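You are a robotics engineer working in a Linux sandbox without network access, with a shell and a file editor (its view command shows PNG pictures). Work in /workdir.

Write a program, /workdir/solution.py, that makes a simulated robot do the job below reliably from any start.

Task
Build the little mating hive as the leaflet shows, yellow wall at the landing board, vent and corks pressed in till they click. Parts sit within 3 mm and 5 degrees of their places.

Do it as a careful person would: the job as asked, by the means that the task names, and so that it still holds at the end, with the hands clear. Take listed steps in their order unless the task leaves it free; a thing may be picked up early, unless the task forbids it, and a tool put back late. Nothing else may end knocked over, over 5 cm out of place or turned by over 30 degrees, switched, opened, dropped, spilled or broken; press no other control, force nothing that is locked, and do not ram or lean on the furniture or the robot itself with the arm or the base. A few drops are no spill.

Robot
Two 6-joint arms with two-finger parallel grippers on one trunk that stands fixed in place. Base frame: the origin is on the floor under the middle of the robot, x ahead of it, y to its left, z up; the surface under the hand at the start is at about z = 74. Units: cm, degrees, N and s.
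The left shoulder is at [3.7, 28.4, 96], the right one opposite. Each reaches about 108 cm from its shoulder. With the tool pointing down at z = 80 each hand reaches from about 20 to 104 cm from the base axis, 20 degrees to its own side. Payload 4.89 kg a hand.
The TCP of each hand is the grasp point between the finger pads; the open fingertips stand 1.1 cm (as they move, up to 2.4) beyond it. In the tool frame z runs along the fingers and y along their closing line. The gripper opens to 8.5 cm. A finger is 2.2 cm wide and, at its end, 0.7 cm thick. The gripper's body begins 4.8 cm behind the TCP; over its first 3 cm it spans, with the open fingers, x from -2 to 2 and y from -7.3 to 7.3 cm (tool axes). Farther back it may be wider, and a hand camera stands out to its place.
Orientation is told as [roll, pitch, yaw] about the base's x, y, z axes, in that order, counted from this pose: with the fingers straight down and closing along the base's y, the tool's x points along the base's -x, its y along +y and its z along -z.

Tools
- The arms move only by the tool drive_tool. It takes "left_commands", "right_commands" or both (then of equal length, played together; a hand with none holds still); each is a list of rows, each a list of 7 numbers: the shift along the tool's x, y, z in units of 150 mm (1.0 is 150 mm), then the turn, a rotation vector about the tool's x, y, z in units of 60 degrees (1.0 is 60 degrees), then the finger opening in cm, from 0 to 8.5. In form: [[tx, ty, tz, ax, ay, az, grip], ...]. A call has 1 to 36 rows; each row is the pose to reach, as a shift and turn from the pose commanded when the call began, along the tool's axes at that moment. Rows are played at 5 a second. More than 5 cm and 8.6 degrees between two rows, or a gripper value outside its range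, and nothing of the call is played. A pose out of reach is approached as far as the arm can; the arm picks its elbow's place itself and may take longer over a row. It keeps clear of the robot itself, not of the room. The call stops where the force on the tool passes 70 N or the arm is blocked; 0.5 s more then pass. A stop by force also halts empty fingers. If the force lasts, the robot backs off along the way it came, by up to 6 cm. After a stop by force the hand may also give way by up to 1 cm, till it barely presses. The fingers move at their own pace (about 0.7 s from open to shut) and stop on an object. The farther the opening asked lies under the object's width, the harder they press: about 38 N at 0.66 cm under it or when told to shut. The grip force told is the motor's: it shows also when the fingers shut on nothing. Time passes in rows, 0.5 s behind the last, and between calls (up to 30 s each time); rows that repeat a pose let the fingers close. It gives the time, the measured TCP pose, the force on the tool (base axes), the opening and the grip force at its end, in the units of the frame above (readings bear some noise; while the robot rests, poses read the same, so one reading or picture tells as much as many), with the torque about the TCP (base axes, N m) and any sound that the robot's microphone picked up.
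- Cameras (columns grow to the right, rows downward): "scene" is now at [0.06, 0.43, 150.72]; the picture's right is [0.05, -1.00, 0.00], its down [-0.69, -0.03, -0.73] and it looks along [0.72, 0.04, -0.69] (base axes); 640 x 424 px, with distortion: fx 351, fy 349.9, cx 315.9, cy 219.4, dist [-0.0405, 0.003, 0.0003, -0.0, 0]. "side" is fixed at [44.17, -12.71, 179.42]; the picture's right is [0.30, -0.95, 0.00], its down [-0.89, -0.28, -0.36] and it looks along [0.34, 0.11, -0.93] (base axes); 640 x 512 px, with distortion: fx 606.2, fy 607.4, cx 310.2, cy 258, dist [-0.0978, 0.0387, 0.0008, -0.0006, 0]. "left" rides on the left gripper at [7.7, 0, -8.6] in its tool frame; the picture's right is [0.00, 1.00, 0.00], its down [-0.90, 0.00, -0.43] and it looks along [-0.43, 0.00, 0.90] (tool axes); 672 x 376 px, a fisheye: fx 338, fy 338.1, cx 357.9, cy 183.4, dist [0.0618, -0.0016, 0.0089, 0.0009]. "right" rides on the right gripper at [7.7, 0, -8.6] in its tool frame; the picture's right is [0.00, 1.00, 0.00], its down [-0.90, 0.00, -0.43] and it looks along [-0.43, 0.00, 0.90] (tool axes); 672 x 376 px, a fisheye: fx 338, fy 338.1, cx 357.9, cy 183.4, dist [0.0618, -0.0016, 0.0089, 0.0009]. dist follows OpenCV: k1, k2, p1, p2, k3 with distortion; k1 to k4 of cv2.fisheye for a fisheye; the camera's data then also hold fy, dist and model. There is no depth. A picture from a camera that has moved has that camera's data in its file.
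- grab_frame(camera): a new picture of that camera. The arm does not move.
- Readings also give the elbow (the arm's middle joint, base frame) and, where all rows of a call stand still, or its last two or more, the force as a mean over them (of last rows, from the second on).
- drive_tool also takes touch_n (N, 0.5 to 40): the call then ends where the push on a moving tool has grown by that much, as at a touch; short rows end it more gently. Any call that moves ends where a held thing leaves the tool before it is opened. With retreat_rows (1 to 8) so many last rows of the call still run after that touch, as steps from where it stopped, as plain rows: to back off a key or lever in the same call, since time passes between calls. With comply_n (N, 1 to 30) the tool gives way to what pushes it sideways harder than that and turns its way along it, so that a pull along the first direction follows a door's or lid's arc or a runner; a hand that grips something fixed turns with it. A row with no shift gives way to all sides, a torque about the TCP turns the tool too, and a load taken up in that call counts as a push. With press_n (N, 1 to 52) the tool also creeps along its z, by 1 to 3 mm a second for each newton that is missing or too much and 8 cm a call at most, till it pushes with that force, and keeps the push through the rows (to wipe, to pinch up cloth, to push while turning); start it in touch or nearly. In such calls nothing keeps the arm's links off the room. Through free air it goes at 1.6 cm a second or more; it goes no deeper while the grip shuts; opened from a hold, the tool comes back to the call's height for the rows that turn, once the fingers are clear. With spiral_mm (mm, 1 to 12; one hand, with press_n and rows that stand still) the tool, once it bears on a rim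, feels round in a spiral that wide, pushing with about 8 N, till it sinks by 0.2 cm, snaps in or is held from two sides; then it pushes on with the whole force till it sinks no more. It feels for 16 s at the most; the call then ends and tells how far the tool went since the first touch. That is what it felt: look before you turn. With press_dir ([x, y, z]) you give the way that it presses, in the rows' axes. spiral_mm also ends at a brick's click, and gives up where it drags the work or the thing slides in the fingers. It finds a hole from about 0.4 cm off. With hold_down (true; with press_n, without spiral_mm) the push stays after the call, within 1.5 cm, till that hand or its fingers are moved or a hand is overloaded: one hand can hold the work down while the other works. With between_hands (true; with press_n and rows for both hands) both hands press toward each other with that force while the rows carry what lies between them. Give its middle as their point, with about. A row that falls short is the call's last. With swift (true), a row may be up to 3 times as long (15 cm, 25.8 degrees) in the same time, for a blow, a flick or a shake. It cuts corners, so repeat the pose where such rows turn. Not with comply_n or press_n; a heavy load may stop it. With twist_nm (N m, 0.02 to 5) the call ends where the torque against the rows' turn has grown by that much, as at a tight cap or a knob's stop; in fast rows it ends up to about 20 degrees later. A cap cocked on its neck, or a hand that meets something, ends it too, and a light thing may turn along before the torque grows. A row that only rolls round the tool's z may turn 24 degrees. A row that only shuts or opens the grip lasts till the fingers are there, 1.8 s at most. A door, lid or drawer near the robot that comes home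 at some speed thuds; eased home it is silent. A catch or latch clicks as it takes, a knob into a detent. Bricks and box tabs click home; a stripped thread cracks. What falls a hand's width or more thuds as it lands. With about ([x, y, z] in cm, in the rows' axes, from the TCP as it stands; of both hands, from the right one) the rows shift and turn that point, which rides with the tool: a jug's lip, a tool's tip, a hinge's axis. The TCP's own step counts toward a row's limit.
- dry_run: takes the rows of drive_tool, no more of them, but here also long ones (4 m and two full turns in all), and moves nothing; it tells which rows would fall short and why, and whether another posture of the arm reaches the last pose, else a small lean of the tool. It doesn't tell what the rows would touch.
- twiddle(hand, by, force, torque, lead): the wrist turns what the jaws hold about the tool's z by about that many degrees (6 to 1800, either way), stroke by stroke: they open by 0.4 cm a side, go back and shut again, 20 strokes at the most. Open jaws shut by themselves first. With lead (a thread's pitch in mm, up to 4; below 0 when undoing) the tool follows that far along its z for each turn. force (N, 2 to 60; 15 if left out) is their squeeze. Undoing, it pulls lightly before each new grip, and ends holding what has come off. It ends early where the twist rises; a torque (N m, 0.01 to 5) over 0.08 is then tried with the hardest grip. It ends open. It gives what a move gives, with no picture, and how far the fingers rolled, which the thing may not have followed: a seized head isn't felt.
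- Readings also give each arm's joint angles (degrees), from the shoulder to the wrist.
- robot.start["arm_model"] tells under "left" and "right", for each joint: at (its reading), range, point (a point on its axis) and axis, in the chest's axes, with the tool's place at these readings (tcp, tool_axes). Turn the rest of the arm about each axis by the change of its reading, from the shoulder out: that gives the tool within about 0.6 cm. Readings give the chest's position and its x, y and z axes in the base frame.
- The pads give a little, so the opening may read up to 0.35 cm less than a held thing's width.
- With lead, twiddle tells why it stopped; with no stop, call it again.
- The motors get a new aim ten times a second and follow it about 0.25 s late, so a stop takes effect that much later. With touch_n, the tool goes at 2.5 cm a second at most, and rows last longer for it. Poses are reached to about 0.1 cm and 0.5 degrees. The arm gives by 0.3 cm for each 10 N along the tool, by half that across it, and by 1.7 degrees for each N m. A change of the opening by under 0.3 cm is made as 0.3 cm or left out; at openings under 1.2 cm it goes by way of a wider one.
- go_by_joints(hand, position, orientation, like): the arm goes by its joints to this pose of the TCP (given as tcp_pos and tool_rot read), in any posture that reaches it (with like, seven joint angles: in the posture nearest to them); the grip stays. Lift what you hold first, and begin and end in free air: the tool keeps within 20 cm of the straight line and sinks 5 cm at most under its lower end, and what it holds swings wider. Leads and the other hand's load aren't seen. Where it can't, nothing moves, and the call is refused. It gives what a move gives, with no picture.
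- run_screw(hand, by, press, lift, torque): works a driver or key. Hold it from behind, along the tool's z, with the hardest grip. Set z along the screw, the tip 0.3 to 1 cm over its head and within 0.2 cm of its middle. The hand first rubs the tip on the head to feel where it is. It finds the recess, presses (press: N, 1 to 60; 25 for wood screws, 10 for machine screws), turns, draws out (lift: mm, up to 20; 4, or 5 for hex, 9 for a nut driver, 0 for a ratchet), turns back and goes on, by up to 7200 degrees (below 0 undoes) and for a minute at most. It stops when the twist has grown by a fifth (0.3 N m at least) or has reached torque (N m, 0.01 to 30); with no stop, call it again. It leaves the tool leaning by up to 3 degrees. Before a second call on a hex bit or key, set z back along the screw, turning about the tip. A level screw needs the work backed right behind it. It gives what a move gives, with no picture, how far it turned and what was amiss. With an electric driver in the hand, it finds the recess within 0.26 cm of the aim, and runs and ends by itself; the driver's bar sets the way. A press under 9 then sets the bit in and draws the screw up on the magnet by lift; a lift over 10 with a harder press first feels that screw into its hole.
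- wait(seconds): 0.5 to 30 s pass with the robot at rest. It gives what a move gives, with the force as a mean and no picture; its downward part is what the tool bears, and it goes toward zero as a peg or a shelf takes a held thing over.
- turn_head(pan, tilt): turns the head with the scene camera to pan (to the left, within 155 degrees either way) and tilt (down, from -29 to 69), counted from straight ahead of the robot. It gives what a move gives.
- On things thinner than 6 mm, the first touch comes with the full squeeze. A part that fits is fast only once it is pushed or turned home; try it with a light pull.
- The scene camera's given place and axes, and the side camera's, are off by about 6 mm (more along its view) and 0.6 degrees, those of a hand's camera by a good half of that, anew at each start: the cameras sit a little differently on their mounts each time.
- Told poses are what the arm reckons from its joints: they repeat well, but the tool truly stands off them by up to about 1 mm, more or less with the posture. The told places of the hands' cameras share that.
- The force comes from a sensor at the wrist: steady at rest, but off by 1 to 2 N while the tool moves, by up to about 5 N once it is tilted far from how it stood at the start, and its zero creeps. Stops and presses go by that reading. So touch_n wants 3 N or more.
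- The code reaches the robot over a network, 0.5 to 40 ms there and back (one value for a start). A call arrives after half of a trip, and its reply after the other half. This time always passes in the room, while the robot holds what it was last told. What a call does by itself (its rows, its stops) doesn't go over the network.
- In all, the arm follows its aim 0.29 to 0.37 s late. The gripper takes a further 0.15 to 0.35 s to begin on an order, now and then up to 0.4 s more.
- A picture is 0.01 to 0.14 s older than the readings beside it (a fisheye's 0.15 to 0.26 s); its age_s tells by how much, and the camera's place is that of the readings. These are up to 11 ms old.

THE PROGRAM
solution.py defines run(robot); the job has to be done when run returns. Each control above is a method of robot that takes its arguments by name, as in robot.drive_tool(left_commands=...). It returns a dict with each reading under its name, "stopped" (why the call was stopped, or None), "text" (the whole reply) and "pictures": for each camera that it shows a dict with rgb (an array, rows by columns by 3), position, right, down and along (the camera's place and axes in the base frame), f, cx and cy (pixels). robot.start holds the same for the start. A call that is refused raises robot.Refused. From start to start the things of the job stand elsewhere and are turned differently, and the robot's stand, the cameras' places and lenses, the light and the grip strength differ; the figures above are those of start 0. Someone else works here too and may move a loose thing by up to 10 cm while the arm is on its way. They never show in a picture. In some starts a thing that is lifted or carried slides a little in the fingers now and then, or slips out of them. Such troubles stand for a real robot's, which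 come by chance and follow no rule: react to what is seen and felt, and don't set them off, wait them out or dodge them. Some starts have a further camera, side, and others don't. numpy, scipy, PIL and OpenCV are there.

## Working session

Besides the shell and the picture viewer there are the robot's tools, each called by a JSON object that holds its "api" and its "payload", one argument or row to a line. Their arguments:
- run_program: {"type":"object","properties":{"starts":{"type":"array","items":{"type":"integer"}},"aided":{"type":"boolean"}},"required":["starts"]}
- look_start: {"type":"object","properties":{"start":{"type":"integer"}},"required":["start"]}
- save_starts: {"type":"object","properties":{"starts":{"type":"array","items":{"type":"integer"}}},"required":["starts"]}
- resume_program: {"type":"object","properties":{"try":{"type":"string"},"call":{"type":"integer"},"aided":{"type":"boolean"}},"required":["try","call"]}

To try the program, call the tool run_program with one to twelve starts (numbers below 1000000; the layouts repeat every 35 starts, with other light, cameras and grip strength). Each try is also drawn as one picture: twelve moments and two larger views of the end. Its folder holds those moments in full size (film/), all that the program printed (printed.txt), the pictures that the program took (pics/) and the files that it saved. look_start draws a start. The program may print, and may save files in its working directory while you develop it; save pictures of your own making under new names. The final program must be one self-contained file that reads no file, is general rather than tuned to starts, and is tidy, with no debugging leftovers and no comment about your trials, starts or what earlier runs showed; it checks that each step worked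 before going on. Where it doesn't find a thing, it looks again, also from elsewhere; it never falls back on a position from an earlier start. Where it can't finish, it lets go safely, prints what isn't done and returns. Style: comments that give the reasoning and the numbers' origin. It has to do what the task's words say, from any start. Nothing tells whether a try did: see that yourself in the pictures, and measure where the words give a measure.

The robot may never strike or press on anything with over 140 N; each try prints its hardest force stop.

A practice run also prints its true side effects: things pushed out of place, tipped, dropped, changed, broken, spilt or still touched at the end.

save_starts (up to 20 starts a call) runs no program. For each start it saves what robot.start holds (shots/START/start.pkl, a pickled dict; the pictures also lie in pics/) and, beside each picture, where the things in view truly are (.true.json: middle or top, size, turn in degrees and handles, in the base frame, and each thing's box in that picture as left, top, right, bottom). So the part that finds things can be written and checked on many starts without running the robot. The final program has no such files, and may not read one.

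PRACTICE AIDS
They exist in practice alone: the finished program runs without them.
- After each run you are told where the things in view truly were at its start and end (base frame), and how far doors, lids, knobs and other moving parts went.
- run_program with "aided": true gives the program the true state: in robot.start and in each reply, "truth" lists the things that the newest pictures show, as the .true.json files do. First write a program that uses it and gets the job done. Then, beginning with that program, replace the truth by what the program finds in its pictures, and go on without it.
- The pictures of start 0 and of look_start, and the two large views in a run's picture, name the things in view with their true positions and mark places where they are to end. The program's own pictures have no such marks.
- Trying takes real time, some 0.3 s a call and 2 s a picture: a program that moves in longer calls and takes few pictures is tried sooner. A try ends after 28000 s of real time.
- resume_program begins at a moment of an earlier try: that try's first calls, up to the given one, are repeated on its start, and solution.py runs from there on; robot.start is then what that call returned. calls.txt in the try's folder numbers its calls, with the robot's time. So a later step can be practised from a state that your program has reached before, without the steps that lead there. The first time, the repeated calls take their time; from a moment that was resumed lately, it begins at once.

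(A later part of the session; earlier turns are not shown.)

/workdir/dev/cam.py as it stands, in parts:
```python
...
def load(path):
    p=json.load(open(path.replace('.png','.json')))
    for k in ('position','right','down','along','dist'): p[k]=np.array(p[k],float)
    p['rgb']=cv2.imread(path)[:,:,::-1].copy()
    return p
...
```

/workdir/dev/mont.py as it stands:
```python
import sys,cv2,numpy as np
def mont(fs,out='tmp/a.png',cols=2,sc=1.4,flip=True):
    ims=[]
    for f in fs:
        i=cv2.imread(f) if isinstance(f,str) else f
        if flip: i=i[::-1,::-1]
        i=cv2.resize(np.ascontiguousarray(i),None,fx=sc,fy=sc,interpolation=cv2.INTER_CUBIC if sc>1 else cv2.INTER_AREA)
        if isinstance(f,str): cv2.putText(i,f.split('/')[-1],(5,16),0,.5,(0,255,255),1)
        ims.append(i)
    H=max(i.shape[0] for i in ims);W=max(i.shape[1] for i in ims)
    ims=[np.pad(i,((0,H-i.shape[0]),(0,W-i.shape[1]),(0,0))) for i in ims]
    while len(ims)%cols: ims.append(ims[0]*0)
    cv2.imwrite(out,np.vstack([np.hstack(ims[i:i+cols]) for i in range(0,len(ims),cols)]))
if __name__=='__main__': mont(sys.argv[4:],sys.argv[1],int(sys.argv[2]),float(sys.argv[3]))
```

```bash
cd /workdir; python3 - <<'E'
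import pickle,numpy as np,glob
from scipy.spatial.transform import Rotation as Rot
log=pickle.load(open('runs/008_start1/servo.pkl','rb'))
np.set_printoptions(suppress=True,linewidth=200,precision=4)
R0=np.diag([-1.,1,-1]); last=None
for tag,p,R,q,Q,j in log:
    e=Rot.from_matrix(Q@R0).as_euler('xyz',degrees=True)
    print(tag.ljust(6),p.round(3),q,Rot.from_matrix(R@R0).as_euler('xyz',degrees=True).round(2),e.round(2),Rot.from_matrix(Q).as_quat(),Rot.from_matrix(Q).as_rotvec())
E
```

```text
arrive [ 68.  -5. 100.] [ 67.98  -4.98 100.  ] [ -0. -20.  35.] [  0.2 -19.9  34.8] [-0.2948  0.9398  0.0533  0.1644] [-0.8403  2.6785  0.1519]
t0     [67.981 -5.013 99.991] [ 67.98  -5.01 100.01] [ -0. -20.  35.] [  0.2 -20.   34.7] [-0.294   0.9399  0.0534  0.1652] [-0.8374  2.6776  0.1522]
t0     [67.962 -5.027 99.983] [ 67.98  -5.   100.01] [ -0. -20.  35.] [  0.2 -20.   34.7] [-0.294   0.9399  0.0534  0.1652] [-0.8374  2.6776  0.1522]
t0     [67.942 -5.04  99.974] [ 67.98  -5.01 100.01] [ -0. -20.  35.] [  0.2 -20.   34.7] [-0.294   0.9399  0.0534  0.1652] [-0.8374  2.6776  0.1522]
t0     [67.923 -5.054 99.966] [ 67.98  -5.01 100.01] [ -0. -20.  35.] [  0.2 -20.   34.7] [-0.294   0.9399  0.0534  0.1652] [-0.8374  2.6776  0.1522]
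t0     [67.904 -5.067 99.957] [67.91 -5.06 99.99] [ -0. -20.  35.] [  0.2 -20.   34.7] [-0.294   0.9399  0.0534  0.1652] [-0.8374  2.6776  0.1522]
t0     [67.885 -5.081 99.949] [67.91 -5.06 99.98] [ -0. -20.  35.] [  0.2 -20.   34.7] [-0.294   0.9399  0.0534  0.1652] [-0.8374  2.6776  0.1522]
t0     [67.865 -5.094 99.94 ] [67.91 -5.06 99.98] [ -0. -20.  35.] [  0.2 -20.   34.7] [-0.294   0.9399  0.0534  0.1652] [-0.8374  2.6776  0.1522]
t0     [67.846 -5.108 99.932] [67.91 -5.06 99.98] [ -0. -20.  35.] [  0.2 -20.   34.7] [-0.294   0.9399  0.0534  0.1652] [-0.8374  2.6776  0.1522]
t0     [67.827 -5.121 99.923] [67.91 -5.06 99.98] [ -0. -20.  35.] [  0.2 -20.   34.7] [-0.294   0.9399  0.0534  0.1652] [-0.8374  2.6776  0.1522]
t0     [67.808 -5.135 99.914] [67.82 -5.13 99.92] [ -0. -20.  35.] [  0.2 -20.   34.7] [-0.294   0.9399  0.0534  0.1652] [-0.8374  2.6776  0.1522]
t0     [67.788 -5.148 99.906] [67.82 -5.13 99.91] [ -0. -20.  35.] [  0.2 -20.   34.7] [-0.294   0.9399  0.0534  0.1652] [-0.8374  2.6776  0.1522]
t0     [67.808 -5.135 99.914] [67.82 -5.13 99.92] [ -0. -20.  35.] [  0.2 -20.   34.7] [-0.294   0.9399  0.0534  0.1652] [-0.8374  2.6776  0.1522]
t0     [67.827 -5.121 99.923] [67.82 -5.13 99.92] [ -0. -20.  35.] [  0.2 -20.   34.7] [-0.294   0.9399  0.0534  0.1652] [-0.8374  2.6776  0.1522]
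t0     [67.846 -5.108 99.932] [67.82 -5.13 99.92] [ -0. -20.  35.] [  0.2 -20.   34.7] [-0.294   0.9399  0.0534  0.1652] [-0.8374  2.6776  0.1522]
t0     [67.865 -5.094 99.94 ] [67.82 -5.13 99.92] [ -0. -20.  35.] [  0.2 -20.   34.7] [-0.294   0.9399  0.0534  0.1652] [-0.8374  2.6776  0.1522]
t0     [67.885 -5.081 99.949] [67.82 -5.13 99.92] [ -0. -20.  35.] [  0.2 -20.   34.7] [-0.294   0.9399  0.0534  0.1652] [-0.8374  2.6776  0.1522]
t1     [67.87  -5.06  99.949] [67.83 -5.   99.92] [ -0. -20.  35.] [  0.2 -20.   34.7] [-0.294   0.9399  0.0534  0.1652] [-0.8374  2.6776  0.1522]
t1     [67.856 -5.04  99.949] [67.84 -5.01 99.93] [ -0. -20.  35.] [  0.2 -20.   34.7] [-0.294   0.9399  0.0534  0.1652] [-0.8374  2.6776  0.1522]
t1     [67.842 -5.019 99.949] [67.84 -5.01 99.92] [ -0. -20.  35.] [  0.2 -20.   34.7] [-0.294   0.9399  0.0534  0.1652] [-0.8374  2.6776  0.1522]
t1     [67.827 -4.999 99.949] [67.84 -5.01 99.92] [ -0. -20.  35.] [  0.2 -20.   34.7] [-0.294   0.9399  0.0534  0.1652] [-0.8374  2.6776  0.1522]
t1     [67.813 -4.978 99.949] [67.84 -5.01 99.92] [ -0. -20.  35.] [  0.2 -20.   34.7] [-0.294   0.9399  0.0534  0.1652] [-0.8374  2.6776  0.1522]
t1     [67.799 -4.958 99.949] [67.84 -5.01 99.92] [ -0. -20.  35.] [  0.2 -20.   34.7] [-0.294   0.9399  0.0534  0.1652] [-0.8374  2.6776  0.1522]
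t1     [67.784 -4.937 99.949] [67.83 -4.94 99.9 ] [ -0. -20.  35.] [  0.2 -20.   34.7] [-0.294   0.9399  0.0534  0.1652] [-0.8374  2.6776  0.1522]
t1     [67.77  -4.917 99.949] [67.83 -4.94 99.89] [ -0. -20.  35.] [  0.2 -20.   34.7] [-0.294   0.9399  0.0534  0.1652] [-0.8374  2.6776  0.1522]
t1     [67.755 -4.897 99.949] [67.83 -4.93 99.89] [ -0. -20.  35.] [  0.2 -20.   34.7] [-0.294   0.9399  0.0534  0.1652] [-0.8374  2.6776  0.1522]
t1     [67.741 -4.876 99.949] [67.83 -4.93 99.89] [ -0. -20.  35.] [  0.2 -20.   34.7] [-0.294   0.9399  0.0534  0.1652] [-0.8374  2.6776  0.1522]
t1     [67.727 -4.856 99.949] [67.75 -4.9  99.89] [ -0. -20.  35.] [  0.2 -20.   34.7] [-0.294   0.9399  0.0534  0.1652] [-0.8374  2.6776  0.1522]
t1     [67.741 -4.876 99.949] [67.75 -4.9  99.89] [ -0. -20.  35.] [  0.2 -20.   34.7] [-0.294   0.9399  0.0534  0.1652] [-0.8374  2.6776  0.1522]
t1     [67.755 -4.897 99.949] [67.75 -4.9  99.89] [ -0. -20.  35.] [  0.2 -20.   34.7] [-0.294   0.9399  0.0534  0.1652] [-0.8374  2.6776  0.1522]
t1     [67.77  -4.917 99.949] [67.75 -4.9  99.88] [ -0. -20.  35.] [  0.2 -20.   34.7] [-0.294   0.9399  0.0534  0.1652] [-0.8374  2.6776  0.1522]
t1     [67.784 -4.937 99.949] [67.83 -4.92 99.88] [ -0. -20.  35.] [  0.2 -20.   34.7] [-0.294   0.9399  0.0534  0.1652] [-0.8374  2.6776  0.1522]
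t1     [67.799 -4.958 99.949] [67.83 -4.91 99.88] [ -0. -20.  35.] [  0.2 -20.   34.7] [-0.294   0.9399  0.0534  0.1652] [-0.8374  2.6776  0.1522]
t2     [67.806 -4.953 99.925] [67.83 -4.91 99.88] [ -0. -20.  35.] [  0.2 -20.   34.7] [-0.294   0.9399  0.0534  0.1652] [-0.8374  2.6776  0.1522]
t2     [67.813 -4.948 99.902] [67.83 -4.91 99.89] [ -0. -20.  35.] [  0.2 -20.   34.7] [-0.294   0.9399  0.0534  0.1652] [-0.8374  2.6776  0.1522]
t2     [67.82  -4.943 99.878] [67.83 -4.91 99.89] [ -0. -20.  35.] [  0.2 -20.   34.7] [-0.294   0.9399  0.0534  0.1652] [-0.8374  2.6776  0.1522]
t2     [67.827 -4.938 99.855] [67.84 -4.91 99.81] [ -0. -20.  35.] [  0.2 -20.   34.7] [-0.294   0.9399  0.0534  0.1652] [-0.8374  2.6776  0.1522]
t2     [67.834 -4.933 99.831] [67.84 -4.91 99.81] [ -0. -20.  35.] [  0.2 -20.   34.7] [-0.294   0.9399  0.0534  0.1652] [-0.8374  2.6776  0.1522]
t2     [67.841 -4.929 99.808] [67.84 -4.91 99.81] [ -0. -20.  35.] [  0.2 -20.   34.7] [-0.294   0.9399  0.0534  0.1652] [-0.8374  2.6776  0.1522]
t2     [67.848 -4.924 99.784] [67.84 -4.91 99.81] [ -0. -20.  35.] [  0.2 -20.   34.7] [-0.294   0.9399  0.0534  0.1652] [-0.8374  2.6776  0.1522]
t2     [67.855 -4.919 99.761] [67.89 -4.91 99.75] [ -0. -20.  35.] [  0.2 -20.   34.7] [-0.294   0.9399  0.0534  0.1652] [-0.8374  2.6776  0.1522]
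t2     [67.862 -4.914 99.737] [67.89 -4.91 99.75] [ -0. -20.  35.] [  0.2 -20.   34.7] [-0.294   0.9399  0.0534  0.1652] [-0.8374  2.6776  0.1522]
t2     [67.869 -4.909 99.714] [67.9  -4.89 99.64] [ -0. -20.  35.] [  0.2 -20.   34.7] [-0.294   0.9399  0.0534  0.1652] [-0.8374  2.6776  0.1522]
t2     [67.876 -4.904 99.69 ] [67.9  -4.89 99.64] [ -0. -20.  35.] [  0.2 -20.   34.7] [-0.294   0.9399  0.0534  0.1652] [-0.8374  2.6776  0.1522]
t2     [67.869 -4.909 99.714] [67.9  -4.9  99.64] [ -0. -20.  35.] [  0.2 -20.   34.7] [-0.294   0.9399  0.0534  0.1652] [-0.8374  2.6776  0.1522]
t2     [67.862 -4.914 99.737] [67.9  -4.88 99.69] [ -0. -20.  35.] [  0.2 -20.   34.7] [-0.294   0.9399  0.0534  0.1652] [-0.8374  2.6776  0.1522]
t2     [67.855 -4.919 99.761] [67.9  -4.88 99.68] [ -0. -20.  35.] [  0.2 -20.   34.7] [-0.294   0.9399  0.0534  0.1652] [-0.8374  2.6776  0.1522]
t2     [67.848 -4.924 99.784] [67.9  -4.88 99.68] [ -0. -20.  35.] [  0.2 -20.   34.7] [-0.294   0.9399  0.0534  0.1652] [-0.8374  2.6776  0.1522]
t2     [67.841 -4.929 99.808] [67.88 -4.92 99.78] [ -0. -20.  35.] [  0.2 -20.   34.7] [-0.294   0.9399  0.0534  0.1652] [-0.8374  2.6776  0.1522]
r0     [67.841 -4.929 99.808] [67.88 -4.92 99.78] [ -0.12 -20.    35.  ] [  0.2 -20.   34.7] [-0.294   0.9399  0.0534  0.1652] [-0.8374  2.6776  0.1522]
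r0     [67.841 -4.929 99.808] [67.87 -4.91 99.77] [ -0.25 -20.    35.  ] [ -0.3 -20.   34.9] [-0.2949  0.9396  0.0496  0.1664] [-0.8395  2.675   0.1412]
r0     [67.841 -4.929 99.808] [67.87 -4.92 99.76] [ -0.37 -20.    35.  ] [ -0.3 -20.   34.9] [-0.2949  0.9396  0.0496  0.1664] [-0.8395  2.675   0.1412]
r0     [67.841 -4.929 99.808] [67.87 -4.92 99.76] [ -0.5 -20.   35. ] [ -0.3 -20.   34.9] [-0.2949  0.9396  0.0496  0.1664] [-0.8395  2.675   0.1412]
r0     [67.841 -4.929 99.808] [67.87 -4.92 99.76] [ -0.62 -20.    35.  ] [ -0.3 -20.   34.9] [-0.2949  0.9396  0.0496  0.1664] [-0.8395  2.675   0.1412]
r0     [67.841 -4.929 99.808] [67.87 -4.93 99.76] [ -0.75 -20.    35.  ] [ -0.8 -20.   35.1] [-0.2958  0.9393  0.0458  0.1676] [-0.8415  2.6723  0.1303]
r0     [67.841 -4.929 99.808] [67.87 -4.93 99.75] [ -0.87 -20.    35.  ] [ -0.8 -20.   35.1] [-0.2958  0.9393  0.0458  0.1676] [-0.8415  2.6723  0.1303]
r0     [67.841 -4.929 99.808] [67.87 -4.93 99.75] [ -1. -20.  35.] [ -0.8 -20.   35.1] [-0.2958  0.9393  0.0458  0.1676] [-0.8415  2.6723  0.1303]
r0     [67.841 -4.929 99.808] [67.87 -4.93 99.75] [ -1.12 -20.    35.  ] [ -0.8 -20.   35.1] [-0.2958  0.9393  0.0458  0.1676] [-0.8415  2.6723  0.1303]
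r0     [67.841 -4.929 99.808] [67.87 -4.92 99.75] [ -1.25 -20.    35.  ] [ -1.2 -19.7  35.2] [-0.2962  0.9396  0.0419  0.1662] [-0.8433  2.6754  0.1193]
r0     [67.841 -4.929 99.808] [67.87 -4.92 99.75] [ -1.37 -20.    35.  ] [ -1.2 -19.7  35.2] [-0.2962  0.9396  0.0419  0.1662] [-0.8433  2.6754  0.1193]
r0     [67.841 -4.929 99.808] [67.87 -4.92 99.75] [ -1.25 -20.    35.  ] [ -1.2 -19.7  35.2] [-0.2962  0.9396  0.0419  0.1662] [-0.8433  2.6754  0.1193]
r0     [67.841 -4.929 99.808] [67.87 -4.92 99.75] [ -1.12 -20.    35.  ] [ -1.2 -19.7  35.2] [-0.2962  0.9396  0.0419  0.1662] [-0.8433  2.6754  0.1193]
r0     [67.841 -4.929 99.808] [67.87 -4.93 99.75] [ -1. -20.  35.] [ -0.8 -20.   35.1] [-0.2958  0.9393  0.0458  0.1676] [-0.8415  2.6723  0.1303]
r0     [67.841 -4.929 99.808] [67.87 -4.93 99.75] [ -0.87 -20.    35.  ] [ -0.8 -20.   35.1] [-0.2958  0.9393  0.0458  0.1676] [-0.8415  2.6723  0.1303]
r0     [67.841 -4.929 99.808] [67.87 -4.93 99.75] [ -0.75 -20.    35.  ] [ -0.8 -20.   35.1] [-0.2958  0.9393  0.0458  0.1676] [-0.8415  2.6723  0.1303]
r1     [67.841 -4.929 99.808] [67.87 -4.93 99.75] [ -0.75 -19.88  35.  ] [ -0.8 -20.   35.1] [-0.2958  0.9393  0.0458  0.1676] [-0.8415  2.6723  0.1303]
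r1     [67.841 -4.929 99.808] [67.87 -4.93 99.75] [ -0.75 -19.75  35.  ] [ -0.8 -20.   35.1] [-0.2958  0.9393  0.0458  0.1676] [-0.8415  2.6723  0.1303]
r1     [67.841 -4.929 99.808] [67.88 -4.93 99.75] [ -0.75 -19.63  34.99] [ -0.4 -19.6  35. ] [-0.2957  0.94    0.0479  0.1634] [-0.8434  2.6805  0.1366]
r1     [67.841 -4.929 99.808] [67.88 -4.93 99.75] [ -0.75 -19.5   34.99] [ -0.4 -19.6  35. ] [-0.2957  0.94    0.0479  0.1634] [-0.8434  2.6805  0.1366]
r1     [67.841 -4.929 99.808] [67.88 -4.93 99.76] [ -0.75 -19.38  34.99] [ -0.9 -19.3  35.1] [-0.296   0.9403  0.0432  0.1622] [-0.8447  2.6833  0.1232]
r1     [67.841 -4.929 99.808] [67.88 -4.93 99.76] [ -0.75 -19.25  34.99] [ -0.9 -19.3  35.1] [-0.296   0.9403  0.0432  0.1622] [-0.8447  2.6833  0.1232]
r1     [67.841 -4.929 99.808] [67.88 -4.93 99.76] [ -0.75 -19.13  34.99] [ -0.9 -19.3  35.1] [-0.296   0.9403  0.0432  0.1622] [-0.8447  2.6833  0.1232]
r1     [67.841 -4.929 99.808] [67.89 -4.93 99.77] [ -0.75 -19.    34.99] [ -0.5 -18.9  35. ] [-0.2959  0.941   0.0453  0.1579] [-0.8465  2.6916  0.1295]
r1     [67.841 -4.929 99.808] [67.88 -4.93 99.76] [ -0.74 -18.88  34.98] [ -0.5 -18.9  35. ] [-0.2959  0.941   0.0453  0.1579] [-0.8465  2.6916  0.1295]
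r1     [67.841 -4.929 99.808] [67.89 -4.93 99.76] [ -0.74 -18.75  34.98] [ -0.5 -18.9  35. ] [-0.2959  0.941   0.0453  0.1579] [-0.8465  2.6916  0.1295]
r1     [67.841 -4.929 99.808] [67.89 -4.93 99.76] [ -0.74 -18.63  34.98] [ -0.5 -18.9  35. ] [-0.2959  0.941   0.0453  0.1579] [-0.8465  2.6916  0.1295]
r1     [67.841 -4.929 99.808] [67.88 -4.93 99.76] [ -0.74 -18.75  34.98] [ -0.5 -18.9  35. ] [-0.2959  0.941   0.0453  0.1579] [-0.8465  2.6916  0.1295]
r1     [67.841 -4.929 99.808] [67.88 -4.93 99.76] [ -0.74 -18.88  34.98] [ -0.5 -18.9  35. ] [-0.2959  0.941   0.0453  0.1579] [-0.8465  2.6916  0.1295]
r1     [67.841 -4.929 99.808] [67.88 -4.93 99.76] [ -0.75 -19.    34.99] [ -0.5 -18.9  35. ] [-0.2959  0.941   0.0453  0.1579] [-0.8465  2.6916  0.1295]
r1     [67.841 -4.929 99.808] [67.89 -4.93 99.76] [ -0.75 -19.13  34.99] [ -0.5 -18.9  35. ] [-0.2959  0.941   0.0453  0.1579] [-0.8465  2.6916  0.1295]
r1     [67.841 -4.929 99.808] [67.88 -4.93 99.76] [ -0.75 -19.25  34.99] [ -0.9 -19.3  35.1] [-0.296   0.9403  0.0432  0.1622] [-0.8447  2.6833  0.1232]
r2     [67.841 -4.929 99.808] [67.87 -4.93 99.76] [ -0.7  -19.25  34.86] [ -0.9 -19.3  35.1] [-0.296   0.9403  0.0432  0.1622] [-0.8447  2.6833  0.1232]
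r2     [67.841 -4.929 99.808] [67.88 -4.93 99.76] [ -0.66 -19.25  34.72] [ -0.9 -19.3  35.1] [-0.296   0.9403  0.0432  0.1622] [-0.8447  2.6833  0.1232]
r2     [67.841 -4.929 99.808] [67.87 -4.92 99.76] [ -0.62 -19.25  34.59] [ -0.9 -19.3  34.6] [-0.2919  0.9416  0.0425  0.1623] [-0.8329  2.6867  0.1211]
r2     [67.841 -4.929 99.808] [67.87 -4.93 99.76] [ -0.57 -19.26  34.46] [ -0.9 -19.3  34.6] [-0.2919  0.9416  0.0425  0.1623] [-0.8329  2.6867  0.1211]
r2     [67.841 -4.929 99.808] [67.87 -4.93 99.76] [ -0.53 -19.26  34.33] [ -0.9 -19.3  34.6] [-0.2919  0.9416  0.0425  0.1623] [-0.8329  2.6867  0.1211]
r2     [67.841 -4.929 99.808] [67.87 -4.93 99.76] [ -0.48 -19.26  34.2 ] [ -0.9 -19.3  34.6] [-0.2919  0.9416  0.0425  0.1623] [-0.8329  2.6867  0.1211]
r2     [67.841 -4.929 99.808] [67.87 -4.93 99.77] [ -0.44 -19.26  34.06] [ -0.4 -19.3  34.1] [-0.2885  0.9427  0.0459  0.1613] [-0.8237  2.6914  0.1309]
r2     [67.841 -4.929 99.808] [67.87 -4.93 99.77] [ -0.4  -19.26  33.93] [ -0.4 -19.3  34.1] [-0.2885  0.9427  0.0459  0.1613] [-0.8237  2.6914  0.1309]
r2     [67.841 -4.929 99.808] [67.87 -4.93 99.77] [ -0.35 -19.26  33.8 ] [ -0.4 -19.3  34.1] [-0.2885  0.9427  0.0459  0.1613] [-0.8237  2.6914  0.1309]
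r2     [67.841 -4.929 99.808] [67.87 -4.93 99.77] [ -0.31 -19.26  33.67] [ -0.4 -19.3  33.6] [-0.2844  0.9439  0.0452  0.1615] [-0.8118  2.6947  0.1289]
r2     [67.841 -4.929 99.808] [67.87 -4.93 99.77] [ -0.27 -19.26  33.53] [ -0.4 -19.3  33.6] [-0.2844  0.9439  0.0452  0.1615] [-0.8118  2.6947  0.1289]
r2     [67.841 -4.929 99.808] [67.87 -4.93 99.77] [ -0.31 -19.26  33.67] [ -0.4 -19.3  33.6] [-0.2844  0.9439  0.0452  0.1615] [-0.8118  2.6947  0.1289]
r2     [67.841 -4.929 99.808] [67.87 -4.93 99.77] [ -0.35 -19.26  33.8 ] [ -0.4 -19.3  33.6] [-0.2844  0.9439  0.0452  0.1615] [-0.8118  2.6947  0.1289]
r2     [67.841 -4.929 99.808] [67.87 -4.94 99.77] [ -0.4  -19.26  33.93] [ -0.4 -19.3  34.1] [-0.2885  0.9427  0.0459  0.1613] [-0.8237  2.6914  0.1309]
r2     [67.841 -4.929 99.808] [67.87 -4.93 99.77] [ -0.44 -19.26  34.06] [ -0.4 -19.3  34.1] [-0.2885  0.9427  0.0459  0.1613] [-0.8237  2.6914  0.1309]
r2     [67.841 -4.929 99.808] [67.87 -4.93 99.77] [ -0.48 -19.26  34.2 ] [ -0.4 -19.3  34.1] [-0.2885  0.9427  0.0459  0.1613] [-0.8237  2.6914  0.1309]
away   [68.388 -5.849 97.972] [68.36 -5.88 98.01] [  4.43 -16.64  30.82] [  4.6 -16.9  30.9] [-0.269   0.9511  0.0774  0.1309] [-0.7811  2.7618  0.2247]
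back   [67.841 -4.929 99.808] [67.87 -4.93 99.77] [ -0.48 -19.26  34.2 ] [ -0.3 -19.2  34.1] [-0.2887  0.9428  0.0464  0.1602] [-0.8247  2.6933  0.1326]
away   [68.267 -4.011 99.982] [ 68.27  -4.   100.  ] [ -5.21 -16.54  38.24] [ -5.3 -16.7  38.1] [-0.3162  0.9364  0.0041  0.1521] [-0.9075  2.6872  0.0118]
back   [67.841 -4.929 99.808] [67.88 -4.91 99.83] [ -0.48 -19.26  34.2 ] [ -0.5 -19.3  34.5] [-0.2916  0.9417  0.0456  0.1614] [-0.8326  2.6885  0.1302]
away   [ 69.27   -6.794 100.726] [ 69.3   -6.77 100.72] [  2.2  -16.35  33.89] [  2.3 -16.5  33.7] [-0.2896  0.9461  0.0606  0.1315] [-0.8406  2.7466  0.1759]
back   [67.841 -4.929 99.808] [67.91 -4.94 99.81] [ -0.48 -19.26  34.2 ] [ -0.5 -19.2  34. ] [-0.2876  0.9431  0.0446  0.1607] [-0.8213  2.6934  0.1275]
away   [67.039 -5.238 97.921] [67.07 -5.24 97.91] [  2.91 -17.87  32.98] [  2.9 -17.7  32.9] [-0.2835  0.9462  0.0675  0.1404] [-0.8187  2.7332  0.1951]
back   [67.841 -4.929 99.808] [67.9  -4.93 99.76] [ -0.48 -19.26  34.2 ] [ -0.4 -19.2  34. ] [-0.2877  0.9431  0.0455  0.1605] [-0.8218  2.6937  0.1299]
away   [ 68.302  -5.394 101.797] [ 68.36  -5.36 101.77] [ -3.91 -17.82  32.87] [ -3.8 -17.9  33. ] [-0.2755  0.9481  0.0128  0.1584] [-0.7877  2.7111  0.0365]
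back   [67.841 -4.929 99.808] [67.86 -4.89 99.79] [ -0.48 -19.26  34.2 ] [ -0.3 -19.2  34.1] [-0.2887  0.9428  0.0464  0.1602] [-0.8247  2.6933  0.1326]
away   [68.594 -5.373 98.348] [68.61 -5.39 98.33] [ -2.78 -19.01  35.8 ] [ -2.7 -18.8  35.9] [-0.3003  0.9395  0.0282  0.1625] [-0.8568  2.6804  0.0805]
back   [67.841 -4.929 99.808] [67.87 -4.89 99.78] [ -0.48 -19.26  34.2 ] [ -0.4 -19.3  34. ] [-0.2877  0.9429  0.0457  0.1613] [-0.8213  2.692   0.1305]
away   [ 67.784  -3.371 101.544] [ 67.75  -3.36 101.49] [  0.16 -18.68  35.7 ] [ -0.  -18.8  35.8] [-0.3032  0.9388  0.0502  0.1554] [-0.8685  2.689   0.1438]
back   [67.841 -4.929 99.808] [67.87 -4.92 99.79] [ -0.48 -19.26  34.2 ] [ -0.3 -19.3  34.3] [-0.2903  0.9421  0.047   0.1609] [-0.8289  2.6903  0.1341]
away   [68.218 -5.577 99.374] [68.26 -5.6  99.37] [ -3.27 -21.47  33.22] [ -3.2 -21.5  33.3] [-0.2764  0.9424  0.0271  0.1865] [-0.7783  2.6536  0.0764]
back   [67.841 -4.929 99.808] [67.88 -4.94 99.82] [ -0.48 -19.26  34.2 ] [ -0.5 -19.3  34.1] [-0.2884  0.9427  0.045   0.1615] [-0.8231  2.6911  0.1286]
away   [ 66.177  -3.598 100.956] [ 66.21  -3.58 100.98] [  0.47 -16.24  37.9 ] [  0.6 -16.2  37.9] [-0.3222  0.9361  0.0507  0.1316] [-0.9353  2.7175  0.1471]
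back   [67.841 -4.929 99.808] [67.86 -4.95 99.8 ] [ -0.48 -19.26  34.2 ] [ -0.3 -19.3  34.3] [-0.2903  0.9421  0.047   0.1609] [-0.8289  2.6903  0.1341]
away   [67.185 -6.327 99.609] [67.2  -6.33 99.57] [ -4.21 -21.27  38.11] [ -4.1 -21.3  37.8] [-0.3119  0.9313  0.0266  0.1861] [-0.8784  2.623   0.0748]
back   [67.841 -4.929 99.808] [67.84 -4.93 99.79] [ -0.48 -19.26  34.2 ] [ -0.3 -19.3  34.3] [-0.2903  0.9421  0.047   0.1609] [-0.8289  2.6903  0.1341]
```

```bash
cd /workdir; ls runs/006_start1/pics/*.png runs/007_start1/pics/*.png runs/004_start0/pics/*.png | tr '\n' ' '; python3 dev/mont.py tmp/b.png 2 1.4 $(ls runs/006_start1/pics/*.png | tail -n +5 | head -8); cat runs/006_start1/pics/000_right.json
```

```text
runs/004_start0/pics/000_left.png runs/004_start0/pics/000_right.png runs/004_start0/pics/000_scene.png runs/004_start0/pics/000_side.png runs/004_start0/pics/003_left.png runs/004_start0/pics/006_left.png runs/004_start0/pics/008_left.png runs/004_start0/pics/010_left.png runs/004_start0/pics/013_left.png runs/004_start0/pics/015_left.png runs/006_start1/pics/000_left.png runs/006_start1/pics/000_right.png runs/006_start1/pics/000_scene.png runs/006_start1/pics/000_side.png runs/006_start1/pics/012_right.png runs/006_start1/pics/015_right.png runs/006_start1/pics/018_right.png runs/006_start1/pics/023_left.png runs/006_start1/pics/025_left.png runs/006_start1/pics/027_left.png runs/006_start1/pics/030_left.png runs/006_start1/pics/079_left.png runs/006_start1/pics/080_right.png runs/006_start1/pics/083_left.png runs/006_start1/pics/084_right.png runs/006_start1/pics/096_left.png runs/006_start1/pics/097_scene.png runs/006_start1/pics/099_scene.png runs/007_start1/pics/000_left.png runs/007_start1/pics/000_right.png runs/007_start1/pics/000_scene.png runs/007_start1/pics/000_side.png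 {"position": [54.37, -35.16, 117.52], "right": [0.0009, 1.0, 0.0008], "down": [0.9029, -0.0012, 0.4299], "along": [0.4299, 0.0003, -0.9029], "f": 338.0, "cx": 357.9, "cy": 183.4, "fy": 338.1, "dist": [0.0618, -0.0016, 0.0089, 0.0009], "model": "fisheye", "age_s": 0.209}
```

View /workdir/tmp/b.png

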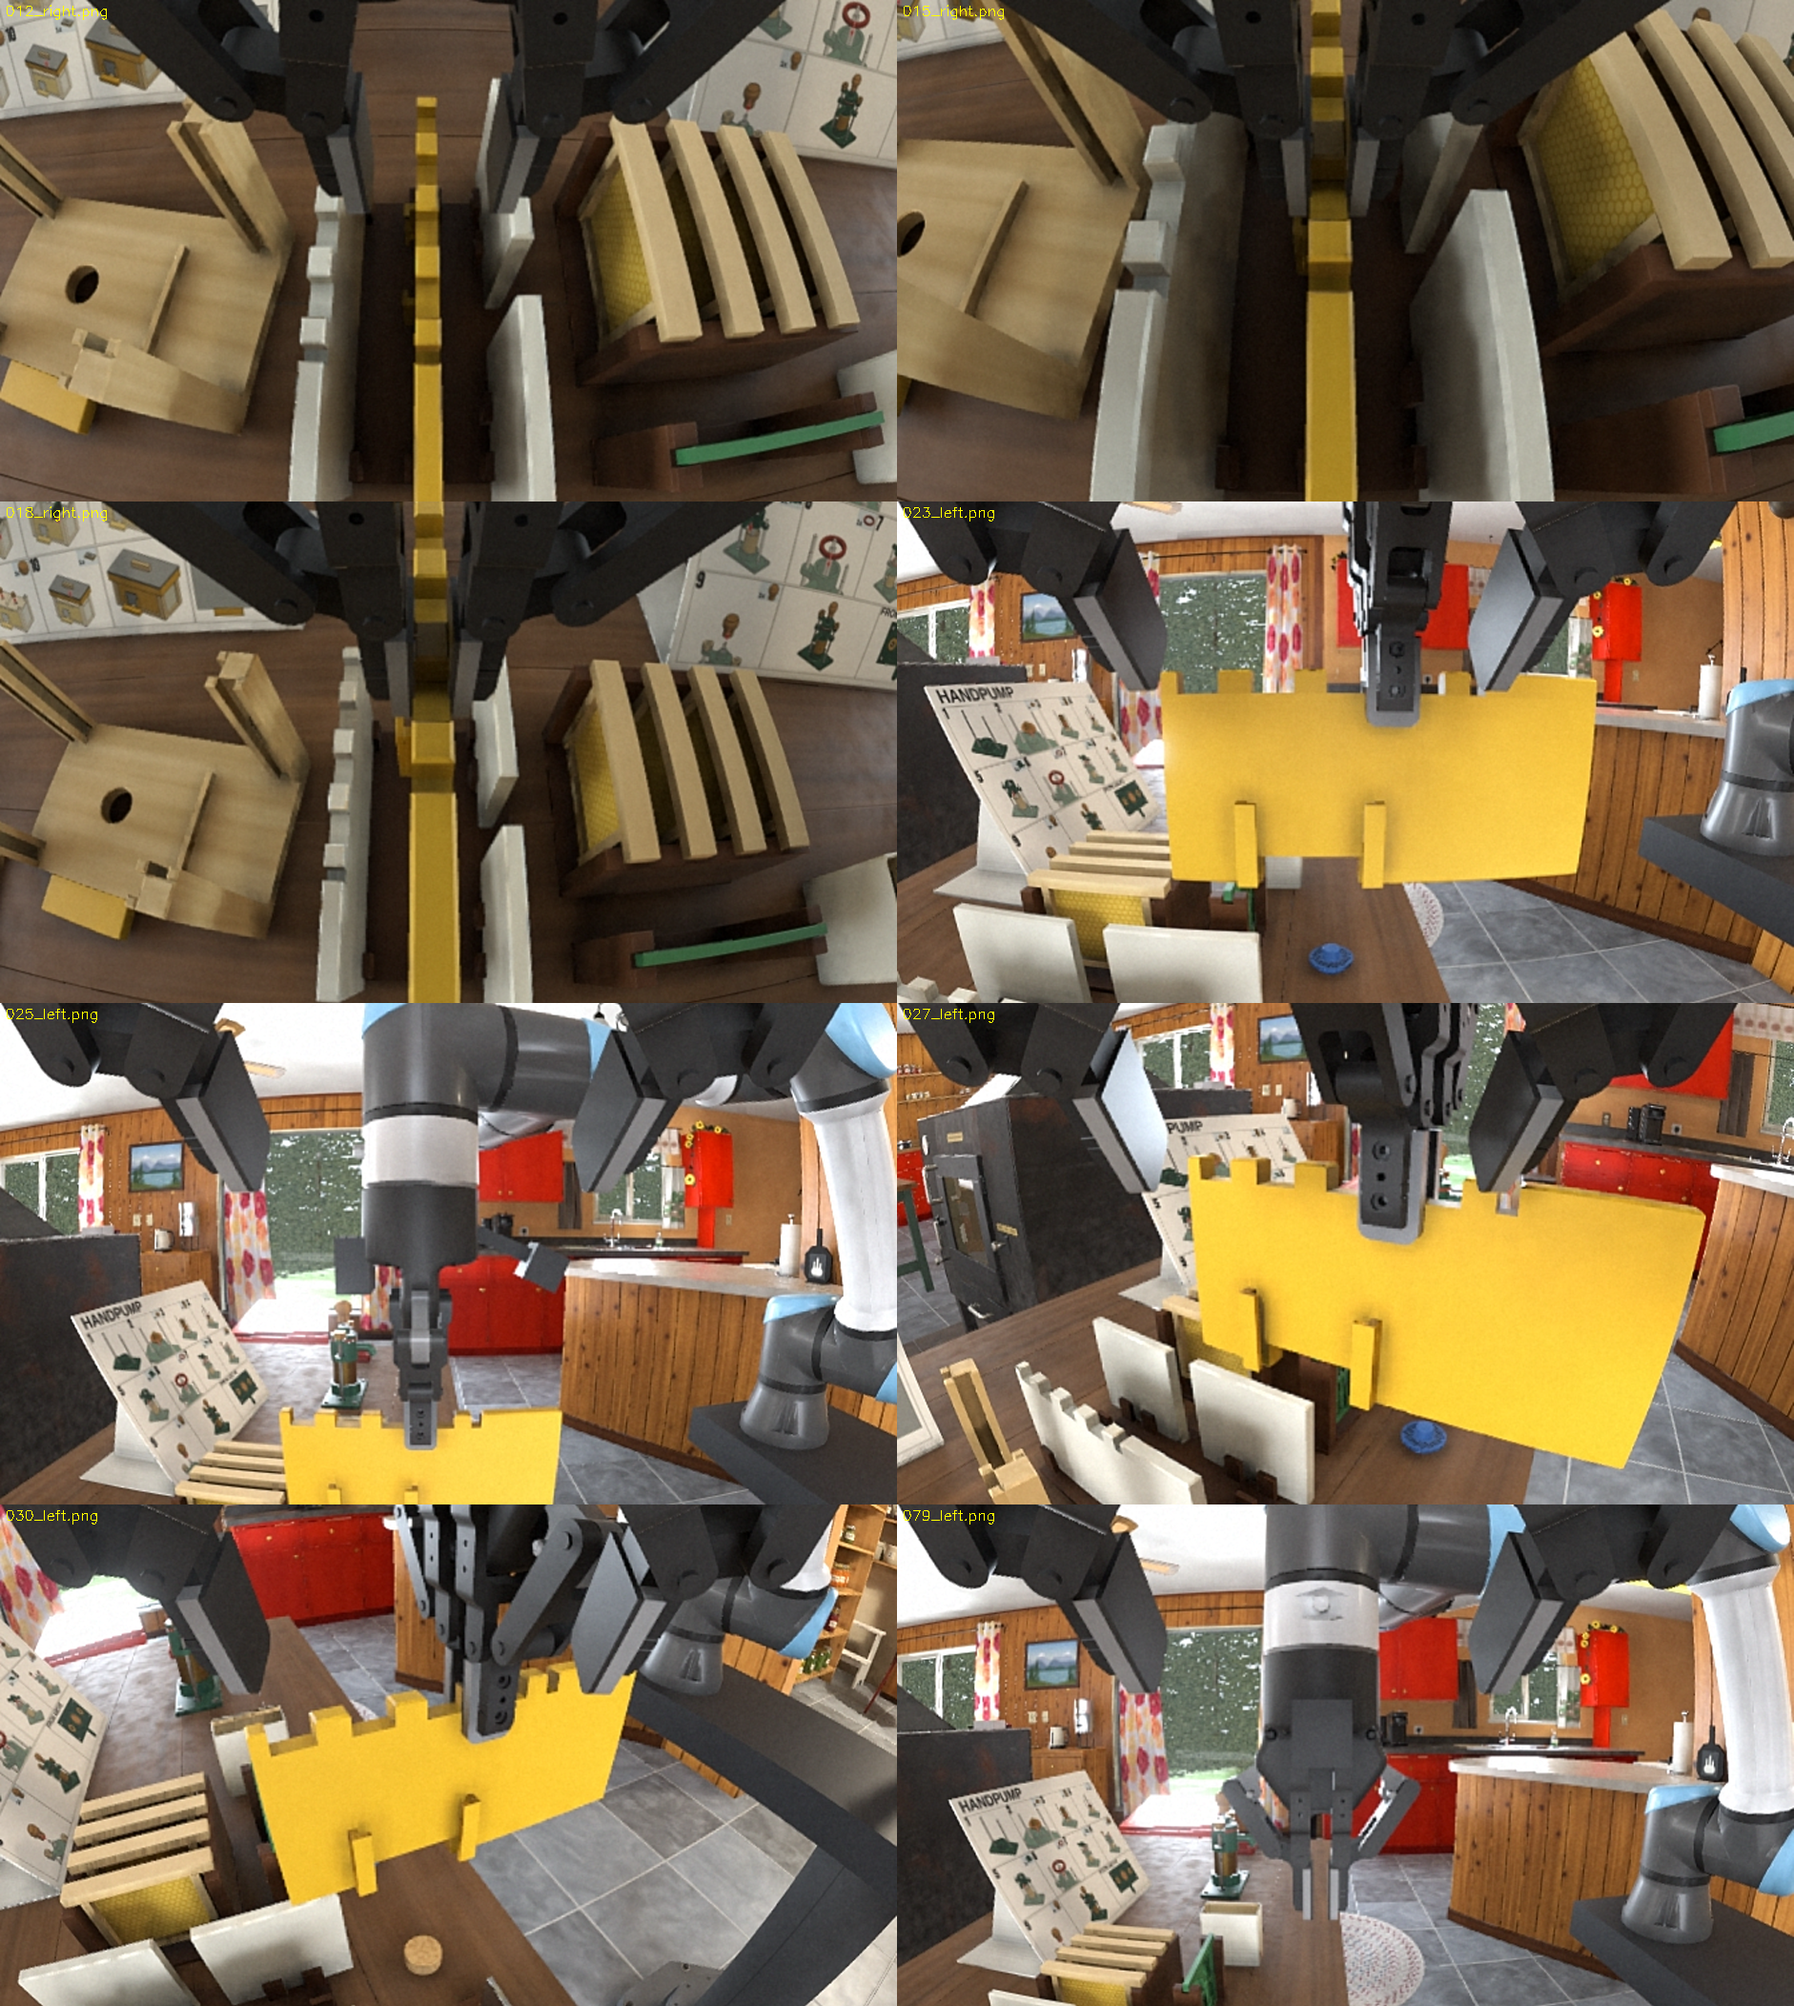

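```bash
mkdir -p /workdir/src; cd /workdir; cat > src/00_head.py <<'E'
"""Builds the mating hive of the leaflet with two arms and their hand cameras.

Units are cm, degrees and N.  A pose is a 4 x 4 matrix.
"""
import itertools

import cv2
import numpy as np
from scipy.spatial.transform import Rotation

TABLE = 74.0                                # height of the table top, as the task gives it
E
cat > src/10_geometry.py <<'E'


# ---------------------------------------------------------------- geometry

def frame(x=0., y=0., z=0., yaw=0., pitch=0., roll=0.):
    pose = np.eye(4)
    if yaw or pitch or roll:
        pose[:3, :3] = Rotation.from_euler('xyz', [roll, pitch, yaw], degrees=True).as_matrix()
    pose[:3, 3] = x, y, z
    return pose


def screw(motion):
    """The pose that a shift and a rotation vector (six numbers) stand for."""
    pose = np.eye(4)
    pose[:3, :3] = Rotation.from_rotvec(np.array(motion[3:], float), degrees=True).as_matrix()
    pose[:3, 3] = motion[:3]
    return pose


def between(first, second):
    """The shift and rotation vector that lead from one pose to another, in the first one's axes."""
    step = inverse(first) @ second
    return np.r_[step[:3, 3], Rotation.from_matrix(step[:3, :3]).as_rotvec(degrees=True)]


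def inverse(pose):
    return np.linalg.inv(pose)


def carry(pose, points):
    return np.asarray(points, float) @ pose[:3, :3].T + pose[:3, 3]


def shifted(pose, shift):
    pose = pose.copy()
    pose[..., :3, 3] += shift
    return pose


def raised(pose, height):
    return shifted(pose, [0, 0, height])


def heading(pose):
    return np.degrees(np.arctan2(pose[1, 0], pose[0, 0]))


def wrap(angle):
    return (angle + 180) % 360 - 180


def norm(vectors):
    return np.linalg.norm(vectors, axis=-1)


def unit(vectors):
    return vectors / np.maximum(norm(vectors), 1e-9)[..., None]


def dot(first, second):
    return np.sum(first * second, axis=-1)


def box(x0, x1, y0, y1, z0, z1):
    return [[min(x0, x1), min(y0, y1), z0], [max(x0, x1), max(y0, y1), z1]]


def mirrored(x0, x1, y0, y1, z0, z1, xs=(1, -1), ys=(1, -1)):
    return [box(a * x0, a * x1, b * y0, b * y1, z0, z1) for a in xs for b in ys]


def slab(half_x, half_y, z0, z1):
    return box(-half_x, half_x, -half_y, half_y, z0, z1)


def solids(pose, boxes):
    """Boxes of one body as rows of 15 numbers: middle, half sizes and axes, in the pose's parent frame."""
    boxes = np.asarray(boxes, float).reshape(-1, 2, 3)
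    return np.hstack([carry(pose, boxes.mean(1)), (boxes[:, 1] - boxes[:, 0]) / 2,
                      np.tile(pose[:3, :3].T.ravel(), (len(boxes), 1))])


def joined(groups):
    return np.vstack([np.zeros((0, 15)), *groups])


def clearance(first, second, enough=3.0):
    """The least room between two sets of solids (separating axes; below 0 where they overlap)."""
    def spans(rows):
        return np.einsum('ni,nij->nj', rows[:, 3:6], abs(rows[:, 6:].reshape(-1, 3, 3)))

    apart = abs(first[:, None, :3] - second[None, :, :3]) - spans(first)[:, None] - spans(second)[None]
    i, j = np.nonzero(apart.max(2) < enough)
    if not len(i):
        return enough
    a, b = first[i], second[j]
    axes_a, axes_b = a[:, 6:].reshape(-1, 3, 3), b[:, 6:].reshape(-1, 3, 3)
    crossed = np.cross(axes_a[:, :, None], axes_b[:, None]).reshape(-1, 9, 3)
    axes = np.concatenate([axes_a, axes_b, unit(crossed) * (norm(crossed) > 1e-3)[..., None]], 1)
    room = (abs(dot(axes, (a[:, :3] - b[:, :3])[:, None]))
            - dot(abs(axes @ axes_a.transpose(0, 2, 1)), a[:, None, 3:6])
            - dot(abs(axes @ axes_b.transpose(0, 2, 1)), b[:, None, 3:6]))
    room[norm(axes) < 0.5] = -np.inf
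    return min(enough, room.max(1).min())


def hidden(eye, points, rows):
    """Which points lie behind one of the solids, seen from the eye."""
    if not len(rows) or not len(points):
        return np.zeros(len(points), bool)
    axes = rows[:, 6:].reshape(-1, 3, 3)
    start = np.einsum('nij,nj->ni', axes, eye - rows[:, :3])
    way = np.einsum('nij,pj->pni', axes, points - eye) + 1e-9
    one, other = (-rows[:, 3:6] - start) / way, (rows[:, 3:6] - start) / way
    enter, leave = np.minimum(one, other).max(2), np.maximum(one, other).min(2)
    return ((enter < leave) & (enter < 1) & (leave > 0)).any(1)
E
cat > src/30_arm.py <<'E'


# ---------------------------------------------------------------- arm and hand

DOWN = np.diag([-1., 1., -1., 1.])          # the tool's axes with roll, pitch and yaw at zero
EYE = np.array([7.7, 0., -8.6])             # the hand camera in the tool frame
SHOULDER = np.array([6., 42., 96.])         # where the left arm's first two axes cross (arm_model)
WRIST_TO_TCP, WRIST_LINK, WRIST_OFFSET = 24.2, 10.0, 12.7      # from arm_model
STRETCH = 80.0                              # upper arm and forearm make 81.7; the elbow keeps a bend
TWIST = 168.0                               # the last joint ends at 175


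def tool(x, y, z, yaw=0., tilt=0.):
    """A tool pose.  A positive tilt points the fingers away from the camera's side."""
    return frame(x, y, z, yaw, -tilt) @ DOWN


def fingertip(gap):
    """How far the tips stand beyond the TCP: they swing on 5.9 cm links, from 2.4 shut to 1.1 open."""
    return np.sqrt(5.9 ** 2 - (gap / 2 - 0.5) ** 2) - 3.47


def finger_boxes(gap):
    """Pads, finger backs and links in the tool frame, measured in pictures of the other hand."""
    inner, tip = gap / 2, fingertip(gap)
    both = dict(xs=(1,), ys=(1, -1))
    return (mirrored(-1.1, 1.1, inner, inner + 0.65, tip - 3.75, tip, **both)
            + mirrored(-0.8, 0.8, inner + 0.65, inner + 1.25, tip - 3.75, tip - 0.65, **both)
            + mirrored(-1.35, 1.35, inner + 0.1, inner + 3.0, tip - 5.5, tip - 3.5, **both))


def hand_boxes(gap):
    """The whole hand: fingers, linkage, palm, body, the plug on one side and the camera on the other."""
    return finger_boxes(gap) + [
        *mirrored(-1.9, 1.9, gap / 2, 6.0 + 0.15 * gap, -8.0, fingertip(gap) - 5.2, xs=(1,)),
        slab(2.0, 6.0 + 0.15 * gap, -10.0, -4.8), slab(3.8, 4.2, -24.0, -9.5),
        box(-5.6, -3.0, -2.0, 2.0, -12.0, -7.9), box(6.2, 9.9, -4.5, 4.5, -12.5, -8.0)]


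def posture(side, poses):
    """Inverse kinematics as far as planning needs it, for one pose or many.

    Gives the distance that upper arm and forearm span, the last joint's angle, the middle of
    the wrist and the horizontal axis that the shoulder, elbow and first wrist joint share.
    """
    sign = 1 if side == 'left' else -1
    along = poses[..., :3, 2]
    wrist = poses[..., :3, 3] - WRIST_TO_TCP * along
    out = wrist - SHOULDER * [1, sign, 1]
    azimuth = np.arctan2(out[..., 1], out[..., 0]) + sign * np.arcsin(
        WRIST_OFFSET / np.maximum(norm(out[..., :2]), WRIST_OFFSET))
    axis = np.stack([-np.sin(azimuth), np.cos(azimuth), 0 * azimuth], -1)
    link = unit(np.cross(along, axis))
    stretch = norm(out - WRIST_LINK * link + sign * WRIST_OFFSET * axis)
    back = -poses[..., :3, 0]
    twist = np.degrees(np.arctan2(dot(back, np.cross(link, along)), dot(back, link)))
    return stretch, twist, wrist - WRIST_LINK * link, sign * axis


def spare_reach(side, poses):
    """By how many cm the arm could reach farther; below 0 where a pose is out of its range."""
    stretch, twist, _, _ = posture(side, poses)
    return np.minimum(STRETCH - stretch, TWIST - abs(twist))


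def arm_solids(side, pose, gap):
    """The hand and the wrist's housings (12 cm thick), which come low when the tool tilts outward."""
    _, _, wrist, axis = posture(side, pose)
    housing = frame(*wrist, yaw=np.degrees(np.arctan2(axis[1], axis[0])))
    return joined([solids(pose, hand_boxes(gap)), solids(housing, [box(-6, 18, -6, 6, -6, 6)])])


def blend(first, second, turn, count):
    """Poses along a straight line, turning about the vertical by the given angle on the way."""
    start, end = Rotation.from_matrix(first[:3, :3]), Rotation.from_matrix(second[:3, :3])
    rest = (start.inv() * Rotation.from_euler('z', -turn, degrees=True) * end).as_rotvec()
    share = np.linspace(0, 1, count + 1)[1:, None]
    poses = np.tile(np.eye(4), (count, 1, 1))
    poses[:, :3, :3] = (Rotation.from_euler('z', share * turn, degrees=True) * start
                        * Rotation.from_rotvec(share * rest)).as_matrix()
    poses[:, :3, 3] = first[:3, 3] + share * (second[:3, 3] - first[:3, 3])
    return poses


def line(side, first, second, step=4.5):
    """Rows from one pose to another, turning the way round that the last joint allows."""
    def bearing(pose):
        _, twist, _, axis = posture(side, pose)
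        forward = np.degrees(np.arctan2(axis[1], axis[0])) - (90 if side == 'left' else -90)
        return wrap(forward) + twist

    swing = (second @ inverse(first))[:3, :3]
    turn = np.degrees(np.arctan2(swing[1, 0] - swing[0, 1], swing[0, 0] + swing[1, 1]))
    turn += 360 * round((bearing(second) - bearing(first) - turn) / 360)
    lean = norm(between(frame(yaw=turn) @ first, second)[3:])
    count = max(norm(second[:3, 3] - first[:3, 3]) / step, np.hypot(turn, 1.5 * lean) / 7.5)
    return list(blend(first, second, turn, int(count) + 1))


class Arm:
    """One arm: keeps the pose it was told to take, as the rows of a call count from there."""

    def __init__(self, robot, side):
        self.robot, self.side = robot, side
        self.note(robot.start)
        self.aim = self.pose
        self.opening = min(8.5, self.gap)
        self.mount = np.zeros(6)            # how the camera sits off its told place

    def note(self, reply):
        roll, pitch, yaw = reply[self.side + '_tool_rot']
        self.pose = frame(*reply[self.side + '_tcp_pos'], yaw, pitch, roll) @ DOWN
        self.force = np.array(reply[self.side + '_contact_force'], float)
        self.torque = np.array(reply[self.side + '_wrist_torque'], float)
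        self.gap = reply[self.side + '_finger_gap']
        self.stopped, self.text = reply['stopped'], reply['text']

    def play(self, poses, opening=None, **options):
        """Runs through the poses.  True if nothing stopped the arm on the way."""
        if opening is not None:
            self.opening = float(np.clip(opening, 0, 8.5))
        while poses:
            rows = []
            for pose in poses[:36]:
                rows.append(between(self.aim, pose))
                if norm(rows[-1][3:]) > 130:                    # a rotation vector wraps at 180
                    break
            commands = [[*map(float, row[:3] / 15), *map(float, row[3:] / 60), self.opening] for row in rows]
            self.note(self.robot.drive_tool(**{self.side + '_commands': commands}, **options))
            if self.stopped:
                self.aim = self.pose
                return False
            self.aim, poses = poses[len(rows) - 1], poses[len(rows):]
        return True

    def move(self, pose, opening=None, step=4.5, rest=1, **options):
        return self.play(line(self.side, self.aim, pose, step) + [pose] * rest, opening, **options)
E
cat > dev/build.py <<'E'
"""dev: concatenates src/*.py (and optionally a dev tail) into solution.py"""
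import sys,glob
def source(*tails,skip=()):
    return ''.join(open(f).read() for f in sorted(glob.glob('/workdir/src/*.py')) if not any(k in f for k in skip))+''.join('\n\n'+open(t).read() for t in tails)
if __name__=='__main__':
    s=source(*sys.argv[1:]); compile(s,'solution.py','exec'); open('/workdir/solution.py','w').write(s); print(len(s.splitlines()),'lines')
E
cat > dev/lib.py <<'E'
import sys,glob,json,pickle,time
sys.path.insert(0,'/workdir/dev')
for _f in sorted(glob.glob('/workdir/src/*.py')): exec(compile(open(_f).read(),_f,'exec'),globals())
from mont import mont
np.set_printoptions(suppress=True,linewidth=200,precision=2)
E
cat > tmp/t1.py <<'E'
from lib import *
log=pickle.load(open('runs/008_start1/servo.pkl','rb'))
for tag,p,R,q,Q,j in log[::15]:
    T=np.eye(4);T[:3,:3]=Q;T[:3,3]=q
    s,t,w,a=posture('right',T); print(s.round(1),np.sqrt(42.5**2+39.2**2+2*42.5*39.2*np.cos(np.radians(j[3]))).round(1),t.round(1),j[6],w,a)
print(posture('left',tool(52.2,20.41,109.8)),np.sqrt(42.5**2+39.2**2+2*42.5*39.2*np.cos(np.radians(96.2))))
for a,b in((160,-160),(0,100),(-100,100)):
    L=line('right',tool(60,-30,100,a,20),tool(60,-30,100,b,-10)); print(len(L),posture('right',np.array(L))[1].round())
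for side,y in(('right',-38),('right',-8),('left',22),('left',52)):
    for x,tilt in((56,5),(70,12)):
        T=tool(x,y,116,0,tilt)@frame(*-EYE); print(side,T[:3,3],spare_reach(side,T))
E
PYTHONPATH=dev python3 tmp/t1.py
```

```text
Traceback (most recent call last):
  File "/workdir/tmp/t1.py", line 1, in <module>
    from lib import *
  File "/workdir/dev/lib.py", line 3, in <module>
    for _f in sorted(glob.glob('/workdir/src/*.py')): exec(compile(open(_f).read(),_f,'exec'),globals())
                                                      ~~~~^^^^^^^^^^^^^^^^^^^^^^^^^^^^^^^^^^^^^^^^^^^^^^
  File "/workdir/src/00_head.py", line 7, in <module>
    import cv2
ModuleNotFoundError: No module named 'cv2'
```

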